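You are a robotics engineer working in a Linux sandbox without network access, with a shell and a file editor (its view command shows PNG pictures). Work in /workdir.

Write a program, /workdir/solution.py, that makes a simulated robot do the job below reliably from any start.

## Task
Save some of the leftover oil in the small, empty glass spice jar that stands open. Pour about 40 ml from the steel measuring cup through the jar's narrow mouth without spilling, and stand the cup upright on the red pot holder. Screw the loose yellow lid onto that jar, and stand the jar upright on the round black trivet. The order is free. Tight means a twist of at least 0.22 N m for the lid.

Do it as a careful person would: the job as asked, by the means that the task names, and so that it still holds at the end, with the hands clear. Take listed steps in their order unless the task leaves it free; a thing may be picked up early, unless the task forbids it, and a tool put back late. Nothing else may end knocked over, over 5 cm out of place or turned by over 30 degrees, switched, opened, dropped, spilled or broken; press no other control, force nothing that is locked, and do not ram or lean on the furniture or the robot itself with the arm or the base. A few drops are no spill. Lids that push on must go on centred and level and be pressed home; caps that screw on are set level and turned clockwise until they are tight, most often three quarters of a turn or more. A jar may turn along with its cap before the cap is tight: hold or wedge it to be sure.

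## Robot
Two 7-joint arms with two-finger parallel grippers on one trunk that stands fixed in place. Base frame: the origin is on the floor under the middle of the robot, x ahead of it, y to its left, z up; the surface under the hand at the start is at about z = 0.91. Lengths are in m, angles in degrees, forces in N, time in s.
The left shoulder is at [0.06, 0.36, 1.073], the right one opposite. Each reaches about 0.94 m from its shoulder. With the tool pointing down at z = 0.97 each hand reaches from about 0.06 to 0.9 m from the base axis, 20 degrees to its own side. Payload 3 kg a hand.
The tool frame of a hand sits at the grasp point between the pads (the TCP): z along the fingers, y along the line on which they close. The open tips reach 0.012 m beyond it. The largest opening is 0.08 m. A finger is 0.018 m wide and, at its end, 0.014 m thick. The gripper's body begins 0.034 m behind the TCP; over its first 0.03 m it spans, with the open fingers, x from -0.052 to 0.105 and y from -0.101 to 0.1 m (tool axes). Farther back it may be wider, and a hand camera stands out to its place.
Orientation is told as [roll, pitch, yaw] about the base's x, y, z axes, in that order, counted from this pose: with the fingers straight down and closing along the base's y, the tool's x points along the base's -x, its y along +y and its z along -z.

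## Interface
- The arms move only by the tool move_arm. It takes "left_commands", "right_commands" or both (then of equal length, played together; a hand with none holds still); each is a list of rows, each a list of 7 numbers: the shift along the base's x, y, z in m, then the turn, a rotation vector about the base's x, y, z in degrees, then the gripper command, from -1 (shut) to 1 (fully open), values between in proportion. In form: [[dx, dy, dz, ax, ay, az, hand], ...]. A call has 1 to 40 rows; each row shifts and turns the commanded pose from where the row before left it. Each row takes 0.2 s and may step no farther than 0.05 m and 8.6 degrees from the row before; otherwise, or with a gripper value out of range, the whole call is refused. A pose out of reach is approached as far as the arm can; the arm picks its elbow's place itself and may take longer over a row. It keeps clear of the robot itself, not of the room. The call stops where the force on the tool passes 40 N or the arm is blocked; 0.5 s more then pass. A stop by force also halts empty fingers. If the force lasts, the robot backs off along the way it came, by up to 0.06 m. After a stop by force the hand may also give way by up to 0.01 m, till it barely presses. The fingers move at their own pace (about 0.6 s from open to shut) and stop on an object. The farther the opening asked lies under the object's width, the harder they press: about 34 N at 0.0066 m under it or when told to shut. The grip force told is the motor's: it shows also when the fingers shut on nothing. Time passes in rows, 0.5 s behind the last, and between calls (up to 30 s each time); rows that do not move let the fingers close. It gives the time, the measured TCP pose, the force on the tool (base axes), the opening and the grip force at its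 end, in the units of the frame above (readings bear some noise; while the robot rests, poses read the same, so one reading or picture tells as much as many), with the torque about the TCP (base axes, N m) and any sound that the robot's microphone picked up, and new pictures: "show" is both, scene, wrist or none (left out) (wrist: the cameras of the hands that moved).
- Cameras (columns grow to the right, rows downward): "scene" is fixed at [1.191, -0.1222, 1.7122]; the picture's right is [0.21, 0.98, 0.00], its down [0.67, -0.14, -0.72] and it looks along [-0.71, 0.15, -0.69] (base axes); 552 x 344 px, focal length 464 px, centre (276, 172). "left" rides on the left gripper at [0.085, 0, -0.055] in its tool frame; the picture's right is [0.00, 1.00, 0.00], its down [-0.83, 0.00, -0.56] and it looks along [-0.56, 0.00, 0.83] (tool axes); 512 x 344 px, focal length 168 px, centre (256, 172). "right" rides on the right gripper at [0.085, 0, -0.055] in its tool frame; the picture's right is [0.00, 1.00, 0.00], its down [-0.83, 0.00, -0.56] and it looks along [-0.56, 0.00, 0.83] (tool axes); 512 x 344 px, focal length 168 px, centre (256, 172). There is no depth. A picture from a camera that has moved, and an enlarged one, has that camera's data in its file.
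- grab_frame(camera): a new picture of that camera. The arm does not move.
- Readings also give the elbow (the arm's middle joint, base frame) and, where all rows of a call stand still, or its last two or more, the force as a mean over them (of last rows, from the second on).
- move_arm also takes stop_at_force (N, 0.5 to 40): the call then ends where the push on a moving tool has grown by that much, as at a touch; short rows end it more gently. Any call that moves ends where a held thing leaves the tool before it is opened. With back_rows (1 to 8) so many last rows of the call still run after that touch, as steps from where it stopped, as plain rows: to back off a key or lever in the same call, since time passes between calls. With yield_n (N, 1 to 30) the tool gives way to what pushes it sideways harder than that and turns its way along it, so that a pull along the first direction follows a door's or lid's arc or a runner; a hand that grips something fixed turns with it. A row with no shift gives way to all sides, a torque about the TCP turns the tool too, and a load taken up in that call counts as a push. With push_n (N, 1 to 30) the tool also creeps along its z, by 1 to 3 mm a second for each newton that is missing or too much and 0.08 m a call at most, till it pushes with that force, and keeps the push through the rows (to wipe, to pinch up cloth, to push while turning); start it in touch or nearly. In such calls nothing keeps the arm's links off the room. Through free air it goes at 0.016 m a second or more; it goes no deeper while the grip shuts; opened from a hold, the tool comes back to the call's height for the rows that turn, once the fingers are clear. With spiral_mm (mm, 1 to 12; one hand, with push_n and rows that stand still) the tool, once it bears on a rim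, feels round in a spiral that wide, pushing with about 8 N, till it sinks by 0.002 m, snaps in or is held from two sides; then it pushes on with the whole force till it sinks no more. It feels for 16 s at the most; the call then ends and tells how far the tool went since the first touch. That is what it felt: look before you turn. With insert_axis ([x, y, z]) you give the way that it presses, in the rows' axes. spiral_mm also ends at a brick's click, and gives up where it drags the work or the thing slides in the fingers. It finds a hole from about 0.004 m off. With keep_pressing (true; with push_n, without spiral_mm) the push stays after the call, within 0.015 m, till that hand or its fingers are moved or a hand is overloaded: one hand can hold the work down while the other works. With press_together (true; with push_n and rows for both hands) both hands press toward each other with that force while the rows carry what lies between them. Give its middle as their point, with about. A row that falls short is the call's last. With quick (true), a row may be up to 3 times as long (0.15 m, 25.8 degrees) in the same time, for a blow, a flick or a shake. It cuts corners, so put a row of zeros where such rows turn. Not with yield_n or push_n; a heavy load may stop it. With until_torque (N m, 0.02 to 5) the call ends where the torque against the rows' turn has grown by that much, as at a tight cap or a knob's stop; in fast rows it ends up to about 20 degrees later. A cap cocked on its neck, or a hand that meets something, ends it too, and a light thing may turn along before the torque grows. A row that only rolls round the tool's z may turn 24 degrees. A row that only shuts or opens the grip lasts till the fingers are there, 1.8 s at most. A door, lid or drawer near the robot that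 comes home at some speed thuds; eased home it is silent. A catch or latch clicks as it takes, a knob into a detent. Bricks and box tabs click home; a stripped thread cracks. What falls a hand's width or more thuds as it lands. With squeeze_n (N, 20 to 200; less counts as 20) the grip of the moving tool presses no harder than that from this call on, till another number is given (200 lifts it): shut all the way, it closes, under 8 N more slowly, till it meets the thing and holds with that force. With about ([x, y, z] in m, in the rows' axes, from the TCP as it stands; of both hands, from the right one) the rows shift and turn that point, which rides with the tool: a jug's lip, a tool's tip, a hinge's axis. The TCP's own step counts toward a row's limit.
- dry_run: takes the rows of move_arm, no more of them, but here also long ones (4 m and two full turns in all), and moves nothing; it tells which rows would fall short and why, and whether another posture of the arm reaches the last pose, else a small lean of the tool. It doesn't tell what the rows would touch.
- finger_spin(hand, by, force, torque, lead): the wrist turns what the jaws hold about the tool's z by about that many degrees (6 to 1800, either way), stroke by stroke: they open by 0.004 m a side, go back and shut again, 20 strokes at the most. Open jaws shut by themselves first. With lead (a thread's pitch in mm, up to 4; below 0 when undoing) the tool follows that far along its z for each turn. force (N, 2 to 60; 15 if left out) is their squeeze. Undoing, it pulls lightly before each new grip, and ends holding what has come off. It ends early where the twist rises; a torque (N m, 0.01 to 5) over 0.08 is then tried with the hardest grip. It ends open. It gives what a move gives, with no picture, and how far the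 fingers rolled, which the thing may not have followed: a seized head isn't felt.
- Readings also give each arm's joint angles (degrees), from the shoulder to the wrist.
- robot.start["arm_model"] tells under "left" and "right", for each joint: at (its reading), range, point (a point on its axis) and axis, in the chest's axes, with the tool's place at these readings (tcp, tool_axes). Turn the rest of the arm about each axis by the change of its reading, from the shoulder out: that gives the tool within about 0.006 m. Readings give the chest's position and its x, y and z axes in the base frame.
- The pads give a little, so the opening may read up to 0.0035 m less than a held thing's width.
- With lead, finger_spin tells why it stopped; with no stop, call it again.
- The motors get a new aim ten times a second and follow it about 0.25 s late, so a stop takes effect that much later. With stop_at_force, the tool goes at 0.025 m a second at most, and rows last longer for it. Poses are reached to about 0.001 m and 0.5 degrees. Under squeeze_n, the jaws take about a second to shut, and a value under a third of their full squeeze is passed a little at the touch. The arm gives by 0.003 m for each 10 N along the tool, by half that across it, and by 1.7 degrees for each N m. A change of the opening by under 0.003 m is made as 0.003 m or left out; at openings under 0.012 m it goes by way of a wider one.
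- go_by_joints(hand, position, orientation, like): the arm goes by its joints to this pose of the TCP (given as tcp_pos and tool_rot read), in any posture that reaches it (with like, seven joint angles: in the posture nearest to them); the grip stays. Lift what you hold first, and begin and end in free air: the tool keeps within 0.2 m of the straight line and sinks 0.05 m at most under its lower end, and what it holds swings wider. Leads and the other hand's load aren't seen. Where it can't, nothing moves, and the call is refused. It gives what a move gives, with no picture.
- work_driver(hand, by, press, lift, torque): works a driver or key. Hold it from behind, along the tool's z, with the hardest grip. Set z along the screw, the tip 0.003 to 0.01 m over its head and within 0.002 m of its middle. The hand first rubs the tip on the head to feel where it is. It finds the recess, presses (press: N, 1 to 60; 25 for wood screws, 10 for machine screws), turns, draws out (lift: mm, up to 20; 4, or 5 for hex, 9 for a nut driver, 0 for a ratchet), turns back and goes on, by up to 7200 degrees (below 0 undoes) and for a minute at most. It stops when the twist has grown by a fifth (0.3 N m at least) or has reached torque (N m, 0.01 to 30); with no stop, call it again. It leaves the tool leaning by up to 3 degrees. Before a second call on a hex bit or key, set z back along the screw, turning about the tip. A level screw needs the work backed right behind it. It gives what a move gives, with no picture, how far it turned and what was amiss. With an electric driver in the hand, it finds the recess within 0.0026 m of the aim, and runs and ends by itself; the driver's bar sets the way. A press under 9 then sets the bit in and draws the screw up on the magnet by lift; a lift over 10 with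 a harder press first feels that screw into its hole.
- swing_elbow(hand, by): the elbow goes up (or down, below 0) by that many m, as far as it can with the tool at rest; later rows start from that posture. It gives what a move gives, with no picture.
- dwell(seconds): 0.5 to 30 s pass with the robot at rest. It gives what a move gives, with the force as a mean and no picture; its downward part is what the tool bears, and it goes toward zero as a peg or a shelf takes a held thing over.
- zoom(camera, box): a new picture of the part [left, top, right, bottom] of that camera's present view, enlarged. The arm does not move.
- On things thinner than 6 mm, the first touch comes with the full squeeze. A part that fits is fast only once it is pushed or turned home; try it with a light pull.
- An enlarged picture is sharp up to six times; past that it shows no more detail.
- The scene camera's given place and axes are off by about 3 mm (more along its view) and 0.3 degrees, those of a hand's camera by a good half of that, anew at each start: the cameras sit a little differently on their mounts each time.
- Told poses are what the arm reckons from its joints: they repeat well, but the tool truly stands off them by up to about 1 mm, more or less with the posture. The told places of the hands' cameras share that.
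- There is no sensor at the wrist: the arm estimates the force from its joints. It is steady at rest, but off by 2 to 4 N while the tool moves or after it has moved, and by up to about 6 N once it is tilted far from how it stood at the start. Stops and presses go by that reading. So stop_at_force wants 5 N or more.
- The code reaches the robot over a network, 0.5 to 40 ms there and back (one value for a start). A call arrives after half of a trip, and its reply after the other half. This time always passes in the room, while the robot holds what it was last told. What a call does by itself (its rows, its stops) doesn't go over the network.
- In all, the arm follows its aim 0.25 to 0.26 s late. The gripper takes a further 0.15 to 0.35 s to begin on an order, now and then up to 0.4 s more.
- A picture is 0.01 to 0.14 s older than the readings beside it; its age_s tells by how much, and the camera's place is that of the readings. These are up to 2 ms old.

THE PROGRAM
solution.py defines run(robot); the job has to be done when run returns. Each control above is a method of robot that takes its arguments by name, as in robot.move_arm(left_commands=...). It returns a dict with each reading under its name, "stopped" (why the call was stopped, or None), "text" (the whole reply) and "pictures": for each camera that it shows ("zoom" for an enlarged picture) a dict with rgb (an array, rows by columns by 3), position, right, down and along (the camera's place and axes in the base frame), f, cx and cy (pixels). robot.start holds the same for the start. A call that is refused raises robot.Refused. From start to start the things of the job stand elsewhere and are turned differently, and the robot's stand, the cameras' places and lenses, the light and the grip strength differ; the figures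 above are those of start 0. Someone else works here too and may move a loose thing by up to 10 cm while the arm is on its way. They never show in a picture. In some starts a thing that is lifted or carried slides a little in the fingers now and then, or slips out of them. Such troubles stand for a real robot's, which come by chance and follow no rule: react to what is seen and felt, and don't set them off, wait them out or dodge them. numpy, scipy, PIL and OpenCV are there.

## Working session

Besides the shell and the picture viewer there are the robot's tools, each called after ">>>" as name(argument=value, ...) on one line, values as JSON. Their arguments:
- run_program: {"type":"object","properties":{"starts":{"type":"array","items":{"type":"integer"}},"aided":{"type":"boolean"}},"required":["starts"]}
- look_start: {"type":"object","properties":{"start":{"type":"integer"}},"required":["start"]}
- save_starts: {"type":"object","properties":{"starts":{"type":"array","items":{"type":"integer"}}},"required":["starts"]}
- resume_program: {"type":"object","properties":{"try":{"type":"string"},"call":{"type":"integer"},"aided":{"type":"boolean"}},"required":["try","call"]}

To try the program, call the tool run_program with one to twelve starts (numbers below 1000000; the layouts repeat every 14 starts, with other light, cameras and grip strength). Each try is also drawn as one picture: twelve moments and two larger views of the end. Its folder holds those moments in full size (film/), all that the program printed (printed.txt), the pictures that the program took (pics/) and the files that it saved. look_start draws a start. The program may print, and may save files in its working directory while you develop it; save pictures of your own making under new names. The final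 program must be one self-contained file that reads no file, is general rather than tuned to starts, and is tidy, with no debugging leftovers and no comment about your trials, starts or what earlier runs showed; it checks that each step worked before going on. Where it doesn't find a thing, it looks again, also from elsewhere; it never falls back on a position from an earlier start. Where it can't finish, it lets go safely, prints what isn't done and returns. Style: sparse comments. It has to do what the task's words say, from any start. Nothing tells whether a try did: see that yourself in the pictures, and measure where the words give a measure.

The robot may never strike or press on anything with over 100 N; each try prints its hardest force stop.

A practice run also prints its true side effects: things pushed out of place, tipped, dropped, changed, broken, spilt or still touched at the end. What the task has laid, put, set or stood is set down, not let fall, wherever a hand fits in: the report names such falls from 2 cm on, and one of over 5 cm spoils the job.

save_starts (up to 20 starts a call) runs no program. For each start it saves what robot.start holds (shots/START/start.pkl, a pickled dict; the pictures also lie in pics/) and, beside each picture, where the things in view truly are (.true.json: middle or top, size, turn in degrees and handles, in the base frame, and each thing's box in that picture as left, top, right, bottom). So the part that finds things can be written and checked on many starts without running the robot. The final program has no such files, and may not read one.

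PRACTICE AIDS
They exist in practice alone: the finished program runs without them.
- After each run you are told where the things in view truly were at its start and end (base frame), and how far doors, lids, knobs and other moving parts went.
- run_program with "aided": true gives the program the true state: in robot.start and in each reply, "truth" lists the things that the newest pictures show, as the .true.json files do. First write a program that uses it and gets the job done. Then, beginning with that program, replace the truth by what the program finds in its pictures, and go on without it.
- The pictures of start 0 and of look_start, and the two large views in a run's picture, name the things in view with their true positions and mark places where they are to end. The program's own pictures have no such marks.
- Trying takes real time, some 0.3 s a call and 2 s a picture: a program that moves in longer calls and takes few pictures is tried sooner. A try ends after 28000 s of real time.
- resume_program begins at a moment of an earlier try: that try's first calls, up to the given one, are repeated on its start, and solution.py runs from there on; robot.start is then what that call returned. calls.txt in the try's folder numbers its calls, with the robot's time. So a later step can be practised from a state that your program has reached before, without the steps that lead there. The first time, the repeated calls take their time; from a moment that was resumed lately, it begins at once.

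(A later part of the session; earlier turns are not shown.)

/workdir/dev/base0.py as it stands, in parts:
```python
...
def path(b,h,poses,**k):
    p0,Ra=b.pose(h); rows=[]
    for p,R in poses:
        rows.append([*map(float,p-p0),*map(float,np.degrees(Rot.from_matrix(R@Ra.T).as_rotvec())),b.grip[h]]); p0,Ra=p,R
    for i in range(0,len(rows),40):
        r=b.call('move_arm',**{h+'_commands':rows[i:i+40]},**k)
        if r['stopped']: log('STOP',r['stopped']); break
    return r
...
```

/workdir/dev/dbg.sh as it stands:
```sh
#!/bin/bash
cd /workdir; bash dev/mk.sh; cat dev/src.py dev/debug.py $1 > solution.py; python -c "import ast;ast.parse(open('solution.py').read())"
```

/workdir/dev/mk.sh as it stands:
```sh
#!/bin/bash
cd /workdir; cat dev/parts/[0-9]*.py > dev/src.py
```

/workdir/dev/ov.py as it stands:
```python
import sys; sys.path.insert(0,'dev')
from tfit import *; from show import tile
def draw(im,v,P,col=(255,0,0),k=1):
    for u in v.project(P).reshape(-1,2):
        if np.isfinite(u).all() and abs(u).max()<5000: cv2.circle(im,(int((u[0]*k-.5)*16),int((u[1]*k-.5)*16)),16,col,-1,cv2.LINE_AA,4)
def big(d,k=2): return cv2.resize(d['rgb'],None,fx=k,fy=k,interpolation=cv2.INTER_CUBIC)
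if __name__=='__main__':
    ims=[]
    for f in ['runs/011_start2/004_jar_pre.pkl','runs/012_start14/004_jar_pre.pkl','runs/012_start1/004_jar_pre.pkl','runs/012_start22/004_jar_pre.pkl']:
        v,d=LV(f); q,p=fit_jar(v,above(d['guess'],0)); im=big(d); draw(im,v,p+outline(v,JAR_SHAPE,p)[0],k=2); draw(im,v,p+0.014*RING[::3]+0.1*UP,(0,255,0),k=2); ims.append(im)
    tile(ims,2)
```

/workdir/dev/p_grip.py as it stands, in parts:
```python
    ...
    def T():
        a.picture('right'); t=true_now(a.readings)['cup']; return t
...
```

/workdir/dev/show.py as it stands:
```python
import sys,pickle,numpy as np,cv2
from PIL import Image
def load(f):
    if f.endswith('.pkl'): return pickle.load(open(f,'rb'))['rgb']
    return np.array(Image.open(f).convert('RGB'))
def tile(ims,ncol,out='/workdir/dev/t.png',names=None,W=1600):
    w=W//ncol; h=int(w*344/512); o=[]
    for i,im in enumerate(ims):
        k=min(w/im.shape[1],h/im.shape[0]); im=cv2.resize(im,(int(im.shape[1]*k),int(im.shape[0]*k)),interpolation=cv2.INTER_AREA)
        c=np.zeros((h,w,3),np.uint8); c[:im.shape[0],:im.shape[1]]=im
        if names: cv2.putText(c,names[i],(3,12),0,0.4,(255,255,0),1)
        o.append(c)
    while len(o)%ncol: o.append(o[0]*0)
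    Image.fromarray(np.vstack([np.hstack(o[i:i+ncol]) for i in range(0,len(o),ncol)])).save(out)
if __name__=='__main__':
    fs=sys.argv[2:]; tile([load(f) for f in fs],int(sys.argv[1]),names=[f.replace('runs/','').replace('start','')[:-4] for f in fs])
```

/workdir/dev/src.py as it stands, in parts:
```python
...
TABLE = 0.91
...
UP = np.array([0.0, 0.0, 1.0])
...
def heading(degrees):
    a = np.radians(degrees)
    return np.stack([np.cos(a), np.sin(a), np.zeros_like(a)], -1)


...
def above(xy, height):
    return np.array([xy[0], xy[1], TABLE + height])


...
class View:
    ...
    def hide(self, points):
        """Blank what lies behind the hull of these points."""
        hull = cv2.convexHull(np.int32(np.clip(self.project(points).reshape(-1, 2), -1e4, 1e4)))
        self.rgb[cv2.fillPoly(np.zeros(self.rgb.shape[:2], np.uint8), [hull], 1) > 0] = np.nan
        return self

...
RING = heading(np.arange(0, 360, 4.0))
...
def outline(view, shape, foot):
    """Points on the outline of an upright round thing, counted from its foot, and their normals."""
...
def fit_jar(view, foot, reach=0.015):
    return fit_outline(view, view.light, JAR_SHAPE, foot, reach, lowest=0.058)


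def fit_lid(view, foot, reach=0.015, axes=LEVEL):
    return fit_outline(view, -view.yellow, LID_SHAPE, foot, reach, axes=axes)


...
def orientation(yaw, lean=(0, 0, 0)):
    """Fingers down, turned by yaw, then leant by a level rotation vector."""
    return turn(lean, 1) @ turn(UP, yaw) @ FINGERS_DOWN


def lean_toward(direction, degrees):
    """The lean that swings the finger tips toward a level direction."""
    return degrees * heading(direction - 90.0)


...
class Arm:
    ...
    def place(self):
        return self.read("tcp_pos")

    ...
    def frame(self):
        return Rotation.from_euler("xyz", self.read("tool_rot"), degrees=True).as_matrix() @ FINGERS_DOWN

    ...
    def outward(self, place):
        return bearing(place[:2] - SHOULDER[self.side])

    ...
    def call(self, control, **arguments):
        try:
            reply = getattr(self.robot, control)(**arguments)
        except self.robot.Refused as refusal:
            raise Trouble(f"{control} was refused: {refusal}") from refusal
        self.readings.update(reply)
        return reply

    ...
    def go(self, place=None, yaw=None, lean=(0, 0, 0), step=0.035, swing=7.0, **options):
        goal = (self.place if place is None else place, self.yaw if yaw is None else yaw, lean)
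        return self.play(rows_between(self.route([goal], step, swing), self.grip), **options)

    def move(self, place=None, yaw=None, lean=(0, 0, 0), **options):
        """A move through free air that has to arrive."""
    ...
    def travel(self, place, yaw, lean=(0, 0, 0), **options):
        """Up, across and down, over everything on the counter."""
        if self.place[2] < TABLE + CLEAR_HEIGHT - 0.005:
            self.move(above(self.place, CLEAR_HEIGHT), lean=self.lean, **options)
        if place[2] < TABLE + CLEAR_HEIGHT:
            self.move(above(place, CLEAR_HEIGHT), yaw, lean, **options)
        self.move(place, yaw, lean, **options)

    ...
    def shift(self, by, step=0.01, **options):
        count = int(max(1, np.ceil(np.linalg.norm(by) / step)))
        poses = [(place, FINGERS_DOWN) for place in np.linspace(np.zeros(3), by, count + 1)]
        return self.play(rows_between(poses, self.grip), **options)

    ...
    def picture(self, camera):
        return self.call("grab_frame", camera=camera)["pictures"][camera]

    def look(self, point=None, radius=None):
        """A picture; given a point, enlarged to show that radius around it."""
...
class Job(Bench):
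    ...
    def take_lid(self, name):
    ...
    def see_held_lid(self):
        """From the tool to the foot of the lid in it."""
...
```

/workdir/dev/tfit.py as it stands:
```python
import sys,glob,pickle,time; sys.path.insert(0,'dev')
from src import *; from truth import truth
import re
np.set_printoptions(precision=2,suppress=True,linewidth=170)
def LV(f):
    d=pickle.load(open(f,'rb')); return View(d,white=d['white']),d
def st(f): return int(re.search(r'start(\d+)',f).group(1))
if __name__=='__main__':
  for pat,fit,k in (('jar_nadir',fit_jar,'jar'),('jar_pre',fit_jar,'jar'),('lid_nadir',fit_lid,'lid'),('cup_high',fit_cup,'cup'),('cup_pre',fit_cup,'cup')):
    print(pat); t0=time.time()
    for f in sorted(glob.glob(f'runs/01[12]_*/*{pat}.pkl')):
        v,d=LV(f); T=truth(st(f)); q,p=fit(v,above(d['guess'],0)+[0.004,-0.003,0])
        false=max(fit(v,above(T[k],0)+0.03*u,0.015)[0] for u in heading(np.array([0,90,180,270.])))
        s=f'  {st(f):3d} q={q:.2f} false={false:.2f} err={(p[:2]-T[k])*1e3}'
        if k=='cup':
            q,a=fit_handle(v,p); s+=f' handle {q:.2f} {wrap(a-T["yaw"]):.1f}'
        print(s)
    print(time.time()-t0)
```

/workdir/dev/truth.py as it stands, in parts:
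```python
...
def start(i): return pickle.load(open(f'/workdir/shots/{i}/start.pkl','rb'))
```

```bash
cd /workdir; cut -c1-260 runs/015_start0/log.txt | sed -n '290,420p' | sed -E "s/'cup[^]]*\],//; s/np.float64//g; s/stopped in row.*//" | grep -E "see_held_lid|lower|roll|TROUBLE|<< find|open_to \[0.0\]" | head -50; grep -n "spiral" runs/015_start0/calls.txt | head -3; python dev/show.py 2 $(ls runs/015_start0/*see_held_lid.pkl | head -2)  $(ls runs/015_start0/*take_lid.pkl | head -2)
```

```text
>> see_held_lid []
[064] t=489 look left see_held_lid at [0.6827 0.0431 1.055 ] yaw 73 { 'jar': [0.683, 0.044, 0.96, 34.0, 0], 'lid': [0.683, 0.043, 1.05, -75.0, 0]}
<< see_held_lid [ 0.0004  0.0014 -0.0155]
       . left lower [1.0085] {'force': 5} at [0.6824 0.0414 1.024 ] yaw 73.4 w 0.0381 F [ 0.1 -2.  -0.8] Tz 0.13 0.13 t=491
       . left roll [0.0, 1.0] {'push_n': 8, 'spiral_mm': 4} at [0.6825 0.0409 1.0239] yaw 73.4 w 0.0381 F [ 2.4 -2.1  5. ] Tz 0.1 0.12 t=508
TROUBLE the lid does not go over the jar's neck
       . left lower [0.9195] {'force': 5} at [0.5197 0.1201 0.9241] yaw 42.4 w 0.0381 F [ 0.5 -0.8 -1.4] Tz 0.18 0.2 t=519
<< find [0.5195 0.1204 0.91  ]
       . left lower [0.9595] {} at [0.5185 0.1203 0.9586] yaw 47.4 w 0.0798 F [-0.1 -0.4 -1.5] Tz 0.0 0.01 t=537
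       . left lower [0.9245] {} at [0.5191 0.1192 0.9248] yaw 47.4 w 0.0798 F [-0.6 -0.9 -0.7] Tz 0.06 0.11 t=540
       . left open_to [0.0] {} at [0.5191 0.1193 0.9246] yaw 47.4 w 0.0378 F [ 1.  -0.7 -0.4] Tz 0.08 0.12 t=541
<< find [0.682  0.0432 0.91  ]
>> see_held_lid []
[069] t=559 look left see_held_lid at [0.6825 0.0434 1.0552] yaw 73 { 'jar': [0.683, 0.044, 0.96, 33.0, 0], 'lid': [0.683, 0.044, 1.05, -80.0, 0]}
<< see_held_lid [ 0.0006  0.0021 -0.0156]
       . left lower [1.0086] {'force': 5} at [0.6813 0.0405 1.0243] yaw 73.4 w 0.0378 F [ 0.3 -1.5 -1.7] Tz -0.04 0.13 t=561
       . left roll [0.0, 1.0] {'push_n': 8, 'spiral_mm': 4} at [0.6814 0.0391 1.0241] yaw 72.4 w 0.0378 F [-0.8 -0.8  4.1] Tz 0.04 0.21 t=578
TROUBLE the lid does not go over the jar's neck
       . left lower [0.9195] {'force': 5} at [0.5189 0.1201 0.9245] yaw 42.3 w 0.0378 F [-1.8 -0.5 -1.6] Tz 0.07 0.11 t=589
<< find [0.5216 0.1227 0.91  ]
       . left lower [0.9595] {} at [0.5188 0.1211 0.9594] yaw 47.6 w 0.0801 F [-0.4  0.5 -1.9] Tz 0.08 -0.02 t=610
       . left lower [0.9245] {} at [0.519  0.1202 0.9244] yaw 47.6 w 0.0801 F [ 0.   0.3 -1.5] Tz 0.03 0.03 t=612
       . left open_to [0.0] {} at [0.519  0.1201 0.9245] yaw 47.6 w 0.0381 F [-0.3 -1.  -1.5] Tz 0.06 0.01 t=614
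<< find [0.6823 0.0425 0.91  ]
>> see_held_lid []
[074] t=633 look left see_held_lid at [0.6813 0.0457 1.0594] yaw 72 { 'jar': [0.683, 0.044, 0.96, 33.0, 0], 'lid': [0.682, 0.046, 1.054, -86.0, 0]}
<< see_held_lid [ 0.0006  0.0019 -0.0156]
       . left lower [1.0086] {'force': 5} at [0.6804 0.0448 1.0245] yaw 71.3 w 0.0381 F [-0.6 -0.6  0.8] Tz 0.1 -0.01 t=637
       . left roll [0.0, 1.0] {'push_n': 8, 'spiral_mm': 4} at [0.68   0.046  1.0241] yaw 70.4 w 0.0381 F [-0.4  0.   4.9] Tz 0.04 0.15 t=654
TROUBLE the lid does not go over the jar's neck
       . left lower [0.9195] {'force': 5} at [0.5188 0.1196 0.9248] yaw 42.2 w 0.0381 F [ 0.5 -1.5 -1.1] Tz 0.13 0.35 t=664
<< find [0.5199 0.1213 0.91  ]
       . left lower [0.9595] {} at [0.5192 0.1196 0.9597] yaw 47.6 w 0.0798 F [ 0.6  0.8 -3.3] Tz 0.28 0.09 t=683
       . left lower [0.9245] {} at [0.5192 0.121  0.9243] yaw 47.6 w 0.0798 F [-1.7 -0.9 -1.1] Tz 0.06 0.09 t=686
       . left open_to [0.0] {} at [0.5195 0.121  0.9242] yaw 47.6 w 0.0385 F [-1.6 -0.7 -1. ] Tz 0.05 0.09 t=687
<< find [0.6826 0.0442 0.91  ]
TROUBLE the left hand did not get where it should
       . left lower [0.9195] {'force': 5} at [0.5193 0.1197 0.9242] yaw 42.3 w 0.0385 F [ 0.6 -2.4 -1.9] Tz 0.12 0.24 t=716
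```

View /workdir/dev/t.png

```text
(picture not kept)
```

```bash
cd /workdir; for r in 005 006 008 009; do echo == $r; grep -n "spiral\|stop_at_force" runs/${r}_start0/solution.py | cut -c1-220 | head -8; done; grep -il spiral runs/00*/printed.txt runs/00*/log.txt 2>/dev/null
```

```text
== 005
== 006
== 008
== 009
```

```bash
cd /workdir; grep -l "spiral" runs/00*/* dev/*.py 2>/dev/null; for r in 002 003 004 005 006 007 008 009; do ls runs/${r}_start*/ | tr '\n' ' ' | cut -c1-150; echo; done; head -c 1500 runs/015_start0/calls.txt; grep -n "move_arm" runs/015_start0/calls.txt | sed -n '1,3p'; awk '$0 ~ /4(0[0-9]|1[0-9]|2[0-9]|3[0-9])\./' runs/015_start0/calls.txt | head -30
```

```text
dev/src.py
calls.txt cup_a.pkl cup_a.png cup_b.pkl cup_b.png cup_scene.pkl cup_scene.png film film.png hand_scene.pkl hand_scene.png hand_scene2.pkl hand_scene2.

calls.txt film film.png jar_scene.pkl jar_scene.png lid_over.pkl lid_over.png pics printed.txt solution.py 

calls.txt film film.png log.txt pics printed.txt solution.py 

above.pkl above.png at.pkl at.png back.pkl back.png calls.txt film film.png lifted.pkl lifted.png log.txt pics printed.txt s20.pkl s20.png s35.pkl s35

calls.txt cup0.pkl cup0.png film film.png jar0.pkl jar0.png jar1.pkl jar1.png jar2.pkl jar2.png log.txt pics printed.txt solution.py 

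calls.txt cup0.pkl cup0.png cup1.pkl cup1.png cup2.pkl cup2.png cupside.pkl cupside.png film film.png fing0.pkl fing0.png fing1.pkl fing1.png jar0.pkl

at.pkl at.png calls.txt film film.png hold.pkl hold.png log.txt pics pre.pkl pre.png printed.txt solution.py 

at.pkl at.png calls.txt film film.png hold.pkl hold.png log.txt pics pre.pkl pre.png printed.txt solution.py 

1 1.1 s move_arm
2 2.0 s move_arm
3 2.0 s grab_frame
4 2.2 s grab_frame
5 5.9 s move_arm
6 11.8 s move_arm
7 11.8 s zoom
8 15.8 s move_arm
9 20.4 s move_arm
10 20.4 s zoom
11 22.4 s move_arm
12 25.3 s move_arm
13 25.4 s zoom
14 26.2 s move_arm
15 30.1 s move_arm
16 30.1 s zoom
17 30.9 s move_arm
18 33.0 s move_arm
19 33.0 s grab_frame
20 34.7 s move_arm
21 37.4 s move_arm
22 37.4 s grab_frame
23 46.0 s move_arm
24 54.5 s move_arm
25 55.8 s move_arm
26 56.5 s move_arm
27 56.5 s grab_frame
28 59.6 s move_arm
29 59.6 s grab_frame
30 62.0 s move_arm
31 62.0 s grab_frame
32 64.5 s move_arm
33 64.5 s grab_frame
34 70.9 s move_arm
35 71.7 s move_arm
36 80.2 s move_arm
37 80.2 s grab_frame
38 82.3 s move_arm
39 82.3 s grab_frame
40 84.4 s move_arm
41 85.7 s move_arm
42 87.2 s move_arm
43 87.9 s move_arm
44 89.4 s move_arm
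45 90.1 s move_arm
46 93.8 s move_arm
47 94.5 s move_arm
48 98.4 s move_arm
49 98.4 s zoom
50 102.4 s move_arm
51 105.4 s move_arm
52 105.5 s zoom
53 107.5 s move_arm
54 112.6 s move_arm
55 112.6 s zoom
56 113.4 s move_arm
57 116.9 s move_arm
58 116.9 s zoom
59 117.8 s move_arm
60 119.9 s move_arm
61 120.0 s grab_frame
62 121.3 s move_arm
63 122.8 s move_arm
64 124.3 s move_arm
65 125.2 s move_arm
66 127.7 s move_arm
67 128.4 s move_arm
68 132.3 s move_arm
69 132.3 s zoom
70 136.5 s move_arm
71 139.5 s move_arm
72 139.6 s zoom
73 141.2 s move_arm
74 143.1 s move_arm
75 143.1 s zoom
76 143.9 s move_arm
77 147.4 s move_arm
78 147.4 s zoom
79 148.7 s move_arm
80 150.4 1:1 1.1 s move_arm
2:2 2.0 s move_arm
5:5 5.9 s move_arm
188 401.1 s move_arm
189 401.1 s zoom
190 401.9 s move_arm
191 404.0 s move_arm
192 405.5 s move_arm
193 407.0 s move_arm
194 409.3 s move_arm
195 409.3 s zoom
196 417.6 s move_arm
197 418.5 s move_arm
198 418.5 s zoom
199 419.2 s move_arm
200 420.6 s move_arm
201 437.7 s move_arm
202 439.2 s move_arm
203 439.9 s move_arm
```

```bash
cd /workdir; tail -25 runs/004_start0/solution.py | cut -c1-220; grep -v "^ *$" runs/004_start0/log.txt | cut -c1-250 | head -50
```

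```text
    return np.stack([c['cx']+c['f']*(d@c['right'])/z,c['cy']+c['f']*(d@c['down'])/z],-1)
def zoom_at(b,cam,c,P,rad,name):
    u,v=project(c,P); w=rad*c['f']/np.linalg.norm(np.array(P)-c['position'])
    r=b.r.zoom(camera=cam,box=[float(u-w*1.3),float(v-w),float(u+w*1.3),float(v+w)])
    z=r['pictures']['zoom']; pickle.dump(z,open(name+'.pkl','wb')); Image.fromarray(z['rgb']).save(name+'.png'); print(name,z['rgb'].shape,z['f'],z['cx'],z['cy'],u,v,w)
    return z
def brief(r,h):
    keep=[l for l in r['text'].split('\n') if not any(l.startswith(k) for k in ('chest','left_','right_','left joints','right joints','time'))]
    return f"t={r['time']} p={r[h+'_tcp_pos']} r={r[h+'_tool_rot']} F={r[h+'_contact_force']} T={r[h+'_torque']} w={r[h+'_width']} g={r[h+'_gripper_force']} | "+' | '.join(keep)
def thing(r,name):
    return [t for t in r['truth'] if t['name']==name and 'centre' in t]
_log=open('log.txt','w')
def log(*a): print(*a,file=_log,flush=True)
def run(robot):
    b=B(robot); h='left'
    def tr():
        r=robot.grab_frame(camera='scene'); log('   ',[(t['name'],t['centre'],t['yaw'],t['tilt']) for t in r['truth'] if t['name'] in('lid','paprika jar') and t['centre'][1]>-0.3])
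    r=b.call('move_arm',left_commands=[[0,0,0,0,0,8,0.5]]*30); log(brief(r,h)); tr()
    r=b.move(h,[0.684,0.043,1.0108],rpy(0,0,60),grip=0.5); log(brief(r,h))
    r=b.move(h,grip=-1); log(brief(r,h)); tr()
    r=b.call('move_arm',left_commands=[[0,0,0,0,0,0,-1]]*8,push_n=30); log(brief(r,h)); tr()
    for i in range(8):
        r=b.call('move_arm',left_commands=[[0,0,0,0,0,-2,-1]]*10,push_n=30); log(brief(r,h)); tr()
    r=b.call('move_arm',left_commands=[[0,0,0,0,0,2,-1]]*5,push_n=30); log(brief(r,h)); tr()
    r=b.call('move_arm',left_commands=[[0,0,0,0,0,-1,-1]]*30,push_n=30,until_torque=0.3); log(brief(r,h)); tr()
t=111.9 p=[0.6826, 0.0439, 1.0102] r=[0.1, 0.7, 60.1] F=[1.8, -1.6, -2.2] T=[0.19, 0.25, 0.1] w=0.0588 g=0.1 | 
    [('paprika jar', [0.684, 0.043, 0.96], 81.0, 0), ('lid', [0.684, 0.043, 1.005], -89.0, 0)]
t=112.6 p=[0.6843, 0.0435, 1.0113] r=[0.3, 0.2, 59.9] F=[1.9, -1.5, -3.1] T=[0.09, 0.21, 0.03] w=0.0588 g=0.1 | 
t=114.2 p=[0.6842, 0.0433, 1.0111] r=[0.3, 0.2, 59.9] F=[1.9, -1.4, -3.3] T=[0.09, 0.18, 0.0] w=0.0381 g=34.1 | 
    [('paprika jar', [0.684, 0.043, 0.96], 81.0, 0), ('lid', [0.684, 0.043, 1.005], -89.0, 0)]
t=116.3 p=[0.6845, 0.0431, 1.0109] r=[0.0, 0.1, 59.9] F=[-2.5, 1.4, 30.2] T=[0.41, 0.67, -0.01] w=0.0381 g=33.5 | 
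    [('paprika jar', [0.685, 0.043, 0.96], 81.0, 0), ('lid', [0.685, 0.043, 1.005], -89.0, 0)]
t=118.9 p=[0.6852, 0.0425, 1.0105] r=[0.0, -0.1, 40.2] F=[-2.5, 1.9, 30.5] T=[0.35, 0.55, 0.0] w=0.0381 g=34.0 | 
    [('paprika jar', [0.685, 0.043, 0.96], 81.0, 0), ('lid', [0.685, 0.042, 1.005], -109.0, 0)]
t=121.4 p=[0.6857, 0.0419, 1.0105] r=[-0.3, -0.4, 20.4] F=[-1.9, -0.6, 30.8] T=[0.07, 0.36, 0.12] w=0.0381 g=33.6 | 
    [('paprika jar', [0.686, 0.042, 0.96], 68.0, 0), ('lid', [0.686, 0.042, 1.005], -129.0, 0)]
t=123.9 p=[0.6857, 0.0415, 1.0104] r=[-0.3, -0.7, 0.6] F=[-2.6, -1.0, 30.3] T=[0.05, 0.06, 0.11] w=0.0381 g=33.3 | 
    [('paprika jar', [0.686, 0.041, 0.96], 49.0, 0), ('lid', [0.686, 0.041, 1.005], -149.0, 0)]
t=126.5 p=[0.6861, 0.041, 1.0104] r=[0.0, -0.8, -19.7] F=[-1.0, -1.8, 30.4] T=[-0.03, 0.23, 0.2] w=0.0381 g=33.7 | 
    [('paprika jar', [0.686, 0.041, 0.96], 28.0, 0), ('lid', [0.686, 0.041, 1.005], -169.0, 0)]
t=129.0 p=[0.6854, 0.0404, 1.0106] r=[0.1, -0.9, -39.9] F=[-2.6, -2.9, 30.4] T=[-0.11, 0.24, 0.21] w=0.0381 g=33.3 | 
    [('paprika jar', [0.686, 0.04, 0.96], 8.0, 0), ('lid', [0.686, 0.04, 1.005], 171.0, 0)]
t=131.6 p=[0.6853, 0.0401, 1.0106] r=[0.3, -1.0, -59.8] F=[-1.5, -3.6, 29.4] T=[-0.05, 0.37, 0.21] w=0.0381 g=33.7 | 
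    [('paprika jar', [0.686, 0.04, 0.96], -12.0, 0), ('lid', [0.686, 0.04, 1.005], 151.0, 1)]
t=134.1 p=[0.6848, 0.0393, 1.0105] r=[0.6, -0.8, -79.9] F=[-0.5, -5.5, 27.5] T=[0.01, 0.56, 0.26] w=0.0381 g=34.0 | 
    [('paprika jar', [0.685, 0.039, 0.96], -32.0, 1), ('lid', [0.685, 0.04, 1.005], 131.0, 1)]
t=136.7 p=[0.6845, 0.0394, 1.0105] r=[0.5, -0.4, -99.8] F=[-4.2, -2.3, 30.5] T=[-0.17, 0.39, 0.16] w=0.0381 g=33.6 | 
    [('paprika jar', [0.685, 0.039, 0.96], -52.0, 0), ('lid', [0.685, 0.04, 1.005], 111.0, 0)]
t=138.2 p=[0.6853, 0.0415, 1.0106] r=[0.8, -0.4, -90.0] F=[-0.7, 0.0, 28.0] T=[-0.21, 0.45, -0.05] w=0.0381 g=33.6 | 
    [('paprika jar', [0.686, 0.041, 0.96], -42.0, 1), ('lid', [0.686, 0.041, 1.005], 121.0, 1)]
t=148.7 p=[0.6848, 0.0399, 1.0106] r=[0.8, 0.0, -120.0] F=[-1.0, -3.6, 30.3] T=[0.11, 0.67, 0.15] w=0.0381 g=33.7 | 
    [('paprika jar', [0.685, 0.039, 0.96], -72.0, 1), ('lid', [0.685, 0.04, 1.005], 91.0, 1)]
```

```bash
cd /workdir; python - <<'EOF'
import pickle
d=pickle.load(open('/workdir/runs/015_start0/059_l_see_held_lid.pkl','rb')); print(d['mount'].tolist(), d['white'])
open('/workdir/dev/p_seat.py','w').write(f'''

def run(robot):
    j=Job(robot); a=j.left; a.grip=-1; a.mount=np.array({d['mount'].tolist()}); a.white={d['white'].tolist()}
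    robot.start.setdefault('pictures',{{}})['left']=a.picture('left')
    j.where={{'pad':above([0.48,-0.28],0),'trivet':above([.718,.281],0),'jar':above([0.6827,0.0441],0)}}
    jar=j.where['jar']; yaw=a.outward(jar)+60
    def nadir(h):
        a.travel(jar+h*UP+0.085*heading(yaw),yaw); return fit_jar(a.look(jar+0.09*UP,0.035),jar)[1]
    yaw=a.outward(jar)-160
    for off in [(0,0),(1,0),(-1,0),(0,1),(0,-1),(2,0),(-2,0),(0,2),(0,-2),(1.5,1.5),(-1.5,-1.5),(0,0)]:
        if off in ((0,0),(2,0)): jar=nadir(0.135)
        g=jar+(0.1+0.0145+0.003)*UP+np.array([*off,0])*1e-3
        a.move(g+0.015*UP,yaw); tr=[]
        for k in range(3):
            a.go(g,yaw); tr.append(np.round((a.place-g)[:2]*1e3,1).tolist())
        q,f=fit_jar(a.look(jar+0.08*UP,0.05),jar)
        a.shift(-0.009*UP,step=0.003,stop_at_force=5)
        print(off,tr,'end',np.round((a.place-jar)*1e3,1),'oblique',round(q,2),np.round((f-jar)[:2]*1e3,1))
        a.shift((g[2]+0.005-a.place[2])*UP)
''')
EOF
bash dev/dbg.sh dev/p_seat.py
```

```text
[0.0835, 0.00115, -0.05435] [165.36914 167.95312 167.02734]
```

>>> resume_program(try="015_start0", call=198, aided=true)

```text
start 0: the program ran to its end; ended at 496 s after 97 calls; force stops 0; side effects: spice jar/cap is still touched; picture: runs/017_start0/film.png
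truly, at the start (base frame, m): measuring cup middle [0.466, -0.008, 0.936], turned -79.0 degrees; paprika jar middle [0.683, 0.045, 0.96], turned 35.0 degrees; pot holder middle [0.484, -0.272, 0.916], turned -13.0 degrees; trivet top [0.718, 0.281, 0.928], turned 23.0 degrees; lid middle [0.52, 0.12, 0.919], turned 90.0 degrees; lid middle [0.54, -0.43, 1.004], turned 90.0 degrees; trivet middle [0.718, 0.281, 0.919], turned 23.0 degrees; oregano jar middle [0.54, -0.43, 0.96], turned 90.0 degrees
truly, at the end (base frame, m): measuring cup middle [0.491, -0.24, 0.947], turned 74.0 degrees; paprika jar middle [0.683, 0.045, 0.96], turned 35.0 degrees; pot holder middle [0.484, -0.272, 0.916], turned -13.0 degrees; trivet top [0.718, 0.281, 0.928], turned 23.0 degrees; lid middle [0.683, 0.044, 1.027], turned 30.0 degrees; trivet middle [0.718, 0.281, 0.919], turned 23.0 degrees; stoneware crock middle [1.0, -0.1, 1.043], turned -19.0 degrees; slow cooker middle [1.0, -0.1, 0.998], turned -19.0 degrees; lid middle [0.54, -0.43, 1.004], turned 90.0 degrees; pepper mill middle [0.48, -0.65, 1.0], turned 90.0 degrees; heat dial middle [0.956, -0.226, 0.978], turned to 0.0 degrees (shut 0.0, open 180.0); salt shaker middle [0.53, -0.57, 0.954], turned 90.0 degrees; oregano jar middle [0.54, -0.43, 0.96], turned 90.0 degrees; hot sauce bottle middle [0.5, -0.75, 1.001], turned 90.0 degrees
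truly, parts that move: heat dial turns from 0 (shut) to 180 (open) degrees: 0 at the start, 0 to 0 on the way, 0 at the end
(0, 0) [[-0.3, -1.1], [0.6, 0.0], [-0.2, 0.3]] end [  0.2   0.7 113.4] oblique 0.39 [2.3 1.1]
(1, 0) [[-0.3, -0.3], [0.3, -0.5], [-0.1, 0.2]] end [  0.8   0.4 113.9] oblique 0.34 [2.  0.8]
(-1, 0) [[0.0, 0.8], [-0.1, -0.2], [-0.3, -0.4]] end [ -0.9  -0.4 114. ] oblique 0.42 [2.2 0.9]
(0, 1) [[0.1, -0.1], [0.4, 0.1], [-0.6, 0.2]] end [ -0.3   1.1 108.4] oblique 0.36 [2. 1.]
(0, -1) [[-0.4, -0.4], [-0.3, -0.3], [0.4, 0.2]] end [  0.5  -0.8 113.9] oblique 0.33 [5.3 0.8]
(2, 0) [[0.3, 1.0], [0.1, -0.1], [0.2, -0.5]] end [  2.1  -0.2 113.9] oblique 0.32 [3.8 0.3]
(-2, 0) [[-0.1, -0.4], [0.0, -0.3], [0.0, -0.1]] end [ -1.3   0.6 114. ] oblique 0.51 [2.2 0.9]
(0, 2) [[-0.2, -0.5], [-0.1, 0.6], [0.8, -0.0]] end [  0.3   1.8 114.1] oblique 0.44 [2.7 1. ]
(0, -2) [[0.2, -0.2], [0.3, 0.1], [-0.8, 0.4]] end [ -0.3  -1.6 113.8] oblique 0.47 [2.7 0.9]
(1.5, 1.5) [[-0.8, -0.1], [0.6, -0.2], [-0.3, 0.7]] end [  1.7   1.5 113.6] oblique 0.37 [ 4.1 -0.2]
(-1.5, -1.5) [[0.1, 0.0], [0.3, 0.2], [-0.8, -0.8]] end [ -2.   -2.5 113.9] oblique 0.47 [3. 1.]
(0, 0) [[-0.8, -0.5], [0.9, 0.9], [-0.3, -0.8]] end [ -0.2  -0.8 114. ] oblique 0.43 [2.2 0.1]
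```

```bash
cd /workdir; python - <<'EOF'
import pickle
d=pickle.load(open('/workdir/runs/015_start0/059_l_see_held_lid.pkl','rb'))
open('/workdir/dev/p_seat.py','w').write(f'''

def run(robot):
    j=Job(robot); a=j.left; a.grip=-1; a.mount=np.array({d['mount'].tolist()}); a.white={d['white'].tolist()}
    robot.start.setdefault('pictures',{{}})['left']=a.picture('left')
    j.where={{'pad':above([0.48,-0.28],0),'trivet':above([.718,.281],0),'jar':above([0.6827,0.0441],0)}}
    jar=j.where['jar']; yaw=a.outward(jar)+60
    for off in [(0,0),(1.5,0),(-1.5,0),(0,1),(0,-1),(2.5,0),(-2.5,0),(0,2),(0,-2),(1.5,1.5),(-1.5,-1.5),(0,0)]:
        a.move(jar+(0.1+0.0145+0.025)*UP,yaw); fs=[]
        for k in range(2):
            v=a.look(jar+0.08*UP,0.05); v.hide(a.place+np.array([[x,y,z] for x in(-.011,.011) for y in (-.036,.036) for z in(-.02,.013)])@a.frame.T)
            v.hide(a.place-0.0155*UP+0.0215*RING); q,f=fit_jar(v,jar); fs.append(np.round((f-jar)[:2]*1e3,1).tolist()); a.call('dwell',seconds=0.5)
        jar=f
        u=heading(yaw); aim=jar+1e-3*(off[0]*u+off[1]*heading(yaw+90))
        edge=np.array([-0.0172,0,0.0145])
        def pose(out,down,th):
            R=orientation(yaw,lean_toward(yaw+180,th)); return aim+(0.0168+out)*u+(0.1-down)*UP-R@edge,yaw,lean_toward(yaw+180,th)
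        a.move(*pose(0.004,-0.003,15)); st=[]
        for p in (pose(0.004,0.0033,15),pose(-0.002,0.0033,15),pose(-0.002,0.0033,0),pose(0,0.006,0)):
            r=a.go(*p,step=0.001,swing=1.5,stop_at_force=6); st.append((bool(r['stopped']),np.round((a.place-p[0])*1e3,1).tolist()))
        print(off,round(q,2),fs,st,'z',round((a.place-jar)[2]*1e3,1))
        a.shift(0.012*UP,step=0.003)
''')
EOF
bash dev/dbg.sh dev/p_seat.py
```

```text
(no output)
```

>>> resume_program(try="015_start0", call=198, aided=true)

```text
start 0: the program ran to its end; ended at 576 s after 133 calls; force stops 0; side effects: spice jar/cap is still touched; picture: runs/018_start0/film.png
truly, at the start (base frame, m): measuring cup middle [0.466, -0.008, 0.936], turned -79.0 degrees; paprika jar middle [0.683, 0.045, 0.96], turned 35.0 degrees; pot holder middle [0.484, -0.272, 0.916], turned -13.0 degrees; trivet top [0.718, 0.281, 0.928], turned 23.0 degrees; lid middle [0.52, 0.12, 0.919], turned 90.0 degrees; lid middle [0.54, -0.43, 1.004], turned 90.0 degrees; trivet middle [0.718, 0.281, 0.919], turned 23.0 degrees; oregano jar middle [0.54, -0.43, 0.96], turned 90.0 degrees
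truly, at the end (base frame, m): measuring cup middle [0.491, -0.24, 0.947], turned 74.0 degrees; paprika jar middle [0.682, 0.045, 0.96], turned 36.0 degrees; pot holder middle [0.484, -0.272, 0.916], turned -13.0 degrees; trivet top [0.718, 0.281, 0.928], turned 23.0 degrees; lid middle [0.682, 0.045, 1.026], turned -110.0 degrees; trivet middle [0.718, 0.281, 0.919], turned 23.0 degrees; stoneware crock middle [1.0, -0.1, 1.043], turned -19.0 degrees; slow cooker middle [1.0, -0.1, 0.998], turned -19.0 degrees; lid middle [0.54, -0.43, 1.004], turned 90.0 degrees; pepper mill middle [0.48, -0.65, 1.0], turned 90.0 degrees; heat dial middle [0.956, -0.226, 0.978], turned to 0.0 degrees (shut 0.0, open 180.0); salt shaker middle [0.53, -0.57, 0.954], turned 90.0 degrees; oregano jar middle [0.54, -0.43, 0.96], turned 90.0 degrees; hot sauce bottle middle [0.5, -0.75, 1.001], turned 90.0 degrees
truly, parts that move: heat dial turns from 0 (shut) to 180 (open) degrees: 0 at the start, 0 to 0 on the way, 0 at the end
(0, 0) 0.79 [[0.5, 0.5], [-0.6, 0.4]] [(False, [0.5, 0.8, -0.8]), (False, [-0.1, -0.3, 0.2]), (False, [0.4, 0.4, -0.1]), (False, [-0.1, 0.2, 0.8])] z 109.3
(1.5, 0) 0.79 [[-0.1, 0.2], [0.0, 0.1]] [(False, [0.1, 0.3, 0.2]), (False, [0.3, 0.2, 0.4]), (False, [0.5, -0.0, 0.1]), (False, [0.1, -0.3, -0.1])] z 108.4
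(-1.5, 0) 0.79 [[0.2, 0.5], [-0.1, 0.1]] [(False, [0.0, 0.7, -0.5]), (False, [1.1, 0.3, 0.1]), (False, [-1.1, -0.4, -0.1]), (False, [0.7, -0.2, 0.5])] z 109.0
(0, 1) 0.8 [[0.1, -0.2], [-0.1, -0.1]] [(False, [0.5, 0.8, 0.9]), (False, [0.2, -0.7, -0.4]), (False, [-0.2, 0.6, -0.5]), (False, [-0.1, -0.1, -0.5])] z 108.0
(0, -1) 0.76 [[-0.1, 0.0], [0.2, 0.0]] [(False, [0.4, 0.6, -0.2]), (False, [0.2, -0.5, 0.1]), (False, [-0.2, 0.2, -0.9]), (False, [-0.2, 0.6, 0.7])] z 109.2
(2.5, 0) 0.81 [[-0.7, -0.3], [-0.2, -0.1]] [(False, [0.2, 1.1, -0.3]), (False, [0.1, 0.1, 0.2]), (False, [0.1, -0.5, -0.6]), (False, [-0.3, -0.3, 0.7])] z 109.2
(-2.5, 0) 0.8 [[0.8, 0.6], [0.1, 0.1]] [(False, [0.2, 0.4, -0.7]), (False, [0.3, 0.3, -0.2]), (False, [-0.2, 0.1, 0.1]), (False, [-0.5, -0.1, 0.3])] z 108.8
(0, 2) 0.81 [[-0.9, -0.2], [0.1, 0.0]] [(False, [0.8, 0.1, -0.7]), (False, [-0.3, -0.8, -0.5]), (False, [-0.3, 0.2, 0.0]), (False, [0.8, 0.4, 0.3])] z 108.8
(0, -2) 0.8 [[-0.6, 0.2], [-0.5, -0.3]] [(False, [0.2, -0.4, 0.0]), (False, [0.2, 0.0, 0.7]), (False, [-0.2, 0.3, -1.1]), (False, [0.2, -0.5, 0.6])] z 109.1
(1.5, 1.5) 0.85 [[0.4, 0.5], [0.0, 0.3]] [(False, [-0.5, 1.0, -0.1]), (False, [0.8, -0.4, 0.7]), (False, [-0.1, 0.0, -0.1]), (False, [-0.4, 0.0, -0.7])] z 107.8
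(-1.5, -1.5) 0.82 [[-0.2, -0.5], [0.4, -0.4]] [(False, [0.1, 0.6, -0.8]), (False, [0.3, -0.1, -0.4]), (False, [-0.1, 0.2, 0.7]), (False, [-0.5, -1.0, -0.1])] z 108.4
(0, 0) 0.75 [[-1.2, 0.1], [0.5, 0.8]] [(False, [0.1, 0.3, -0.7]), (False, [0.6, 0.3, 0.3]), (False, [-0.1, -0.7, -0.5]), (False, [-0.4, 0.3, 0.1])] z 108.6
```

```bash
cd /workdir; cat > dev/tlid.py <<'EOF'
import sys; sys.path.insert(0,'dev')
from ov import *
import src
ims=[]
fs=sorted(glob.glob('runs/015_start0/*see_held_lid.pkl'))
for sh in ([[.0195,0],[.0195,.016],[.018,.018]],[[.019,0],[.0194,.001],[.0194,.015],[.0188,.017],[.017,.018]],[[.0193,0],[.0193,.015],[.0187,.017],[.017,.018]],[[.0192,0],[.0192,.0155],[.0186,.017],[.0165,.018]]):
    src.LID_SHAPE=np.array(sh); out=[]
    for f in fs:
        v,d=LV(f); q,p=src.fit_lid(v,d['place']-0.0145*UP,0.01,axes=d['frame'].T[[0,2]]); out.append(f"{q:.2f} {(d['frame'].T@(p-d['place']))*1e3}")
    print(sh,*out,sep='\n   ')
    im=big(d,2); draw(im,v,d['place']-0.0145*UP+outline(v,src.LID_SHAPE,d['place']-0.0145*UP)[0],k=2); ims.append(im)
    out=[]
    for f in sorted(glob.glob('runs/015_start0/*take_lid.pkl'))[:6]:
        v,d=LV(f); q,p=src.fit_lid(v,above(d['point'],0),0.004,axes=np.eye(3)); out.append(f"{q:.2f} {(p[2]-TABLE)*1e3:.1f}")
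    print('   table z',out)
tile(ims,2)
EOF
python dev/tlid.py
```

```text
[[0.0195, 0], [0.0195, 0.016], [0.018, 0.018]]
   0.73 [-1.1   0.03 15.  ]
   0.74 [-1.47  0.03 15.5 ]
   0.73 [-2.28 -0.   15.6 ]
   0.75 [-2.13  0.03 15.6 ]
   table z ['0.92 -1.9', '0.94 -0.8', '0.92 -0.7', '0.93 -1.0', '0.92 -0.9', '0.93 -1.6']
[[0.019, 0], [0.0194, 0.001], [0.0194, 0.015], [0.0188, 0.017], [0.017, 0.018]]
   0.65 [ 0.9   0.03 13.8 ]
   0.66 [ 0.03  0.03 14.6 ]
   0.70 [-1.18 -0.   14.7 ]
   0.72 [-0.93  0.03 14.6 ]
   table z ['0.93 -0.3', '0.94 0.1', '0.93 0.7', '0.93 0.1', '0.93 0.6', '0.93 -0.4']
[[0.0193, 0], [0.0193, 0.015], [0.0187, 0.017], [0.017, 0.018]]
   0.73 [ 0.2   0.03 13.9 ]
   0.72 [-0.47  0.03 14.5 ]
   0.74 [-1.28  0.   14.7 ]
   0.76 [-1.43  0.03 14.8 ]
   table z ['0.94 0.0', '0.94 0.3', '0.94 1.0', '0.94 0.2', '0.94 1.2', '0.94 -0.2']
[[0.0192, 0], [0.0192, 0.0155], [0.0186, 0.017], [0.0165, 0.018]]
   0.72 [ 0.4   0.03 13.8 ]
   0.70 [ 0.43  0.03 13.9 ]
   0.73 [-0.98  0.   14.4 ]
   0.76 [-1.03  0.03 14.4 ]
   table z ['0.93 0.5', '0.94 0.7', '0.93 1.7', '0.93 0.5', '0.93 1.5', '0.94 0.1']
```

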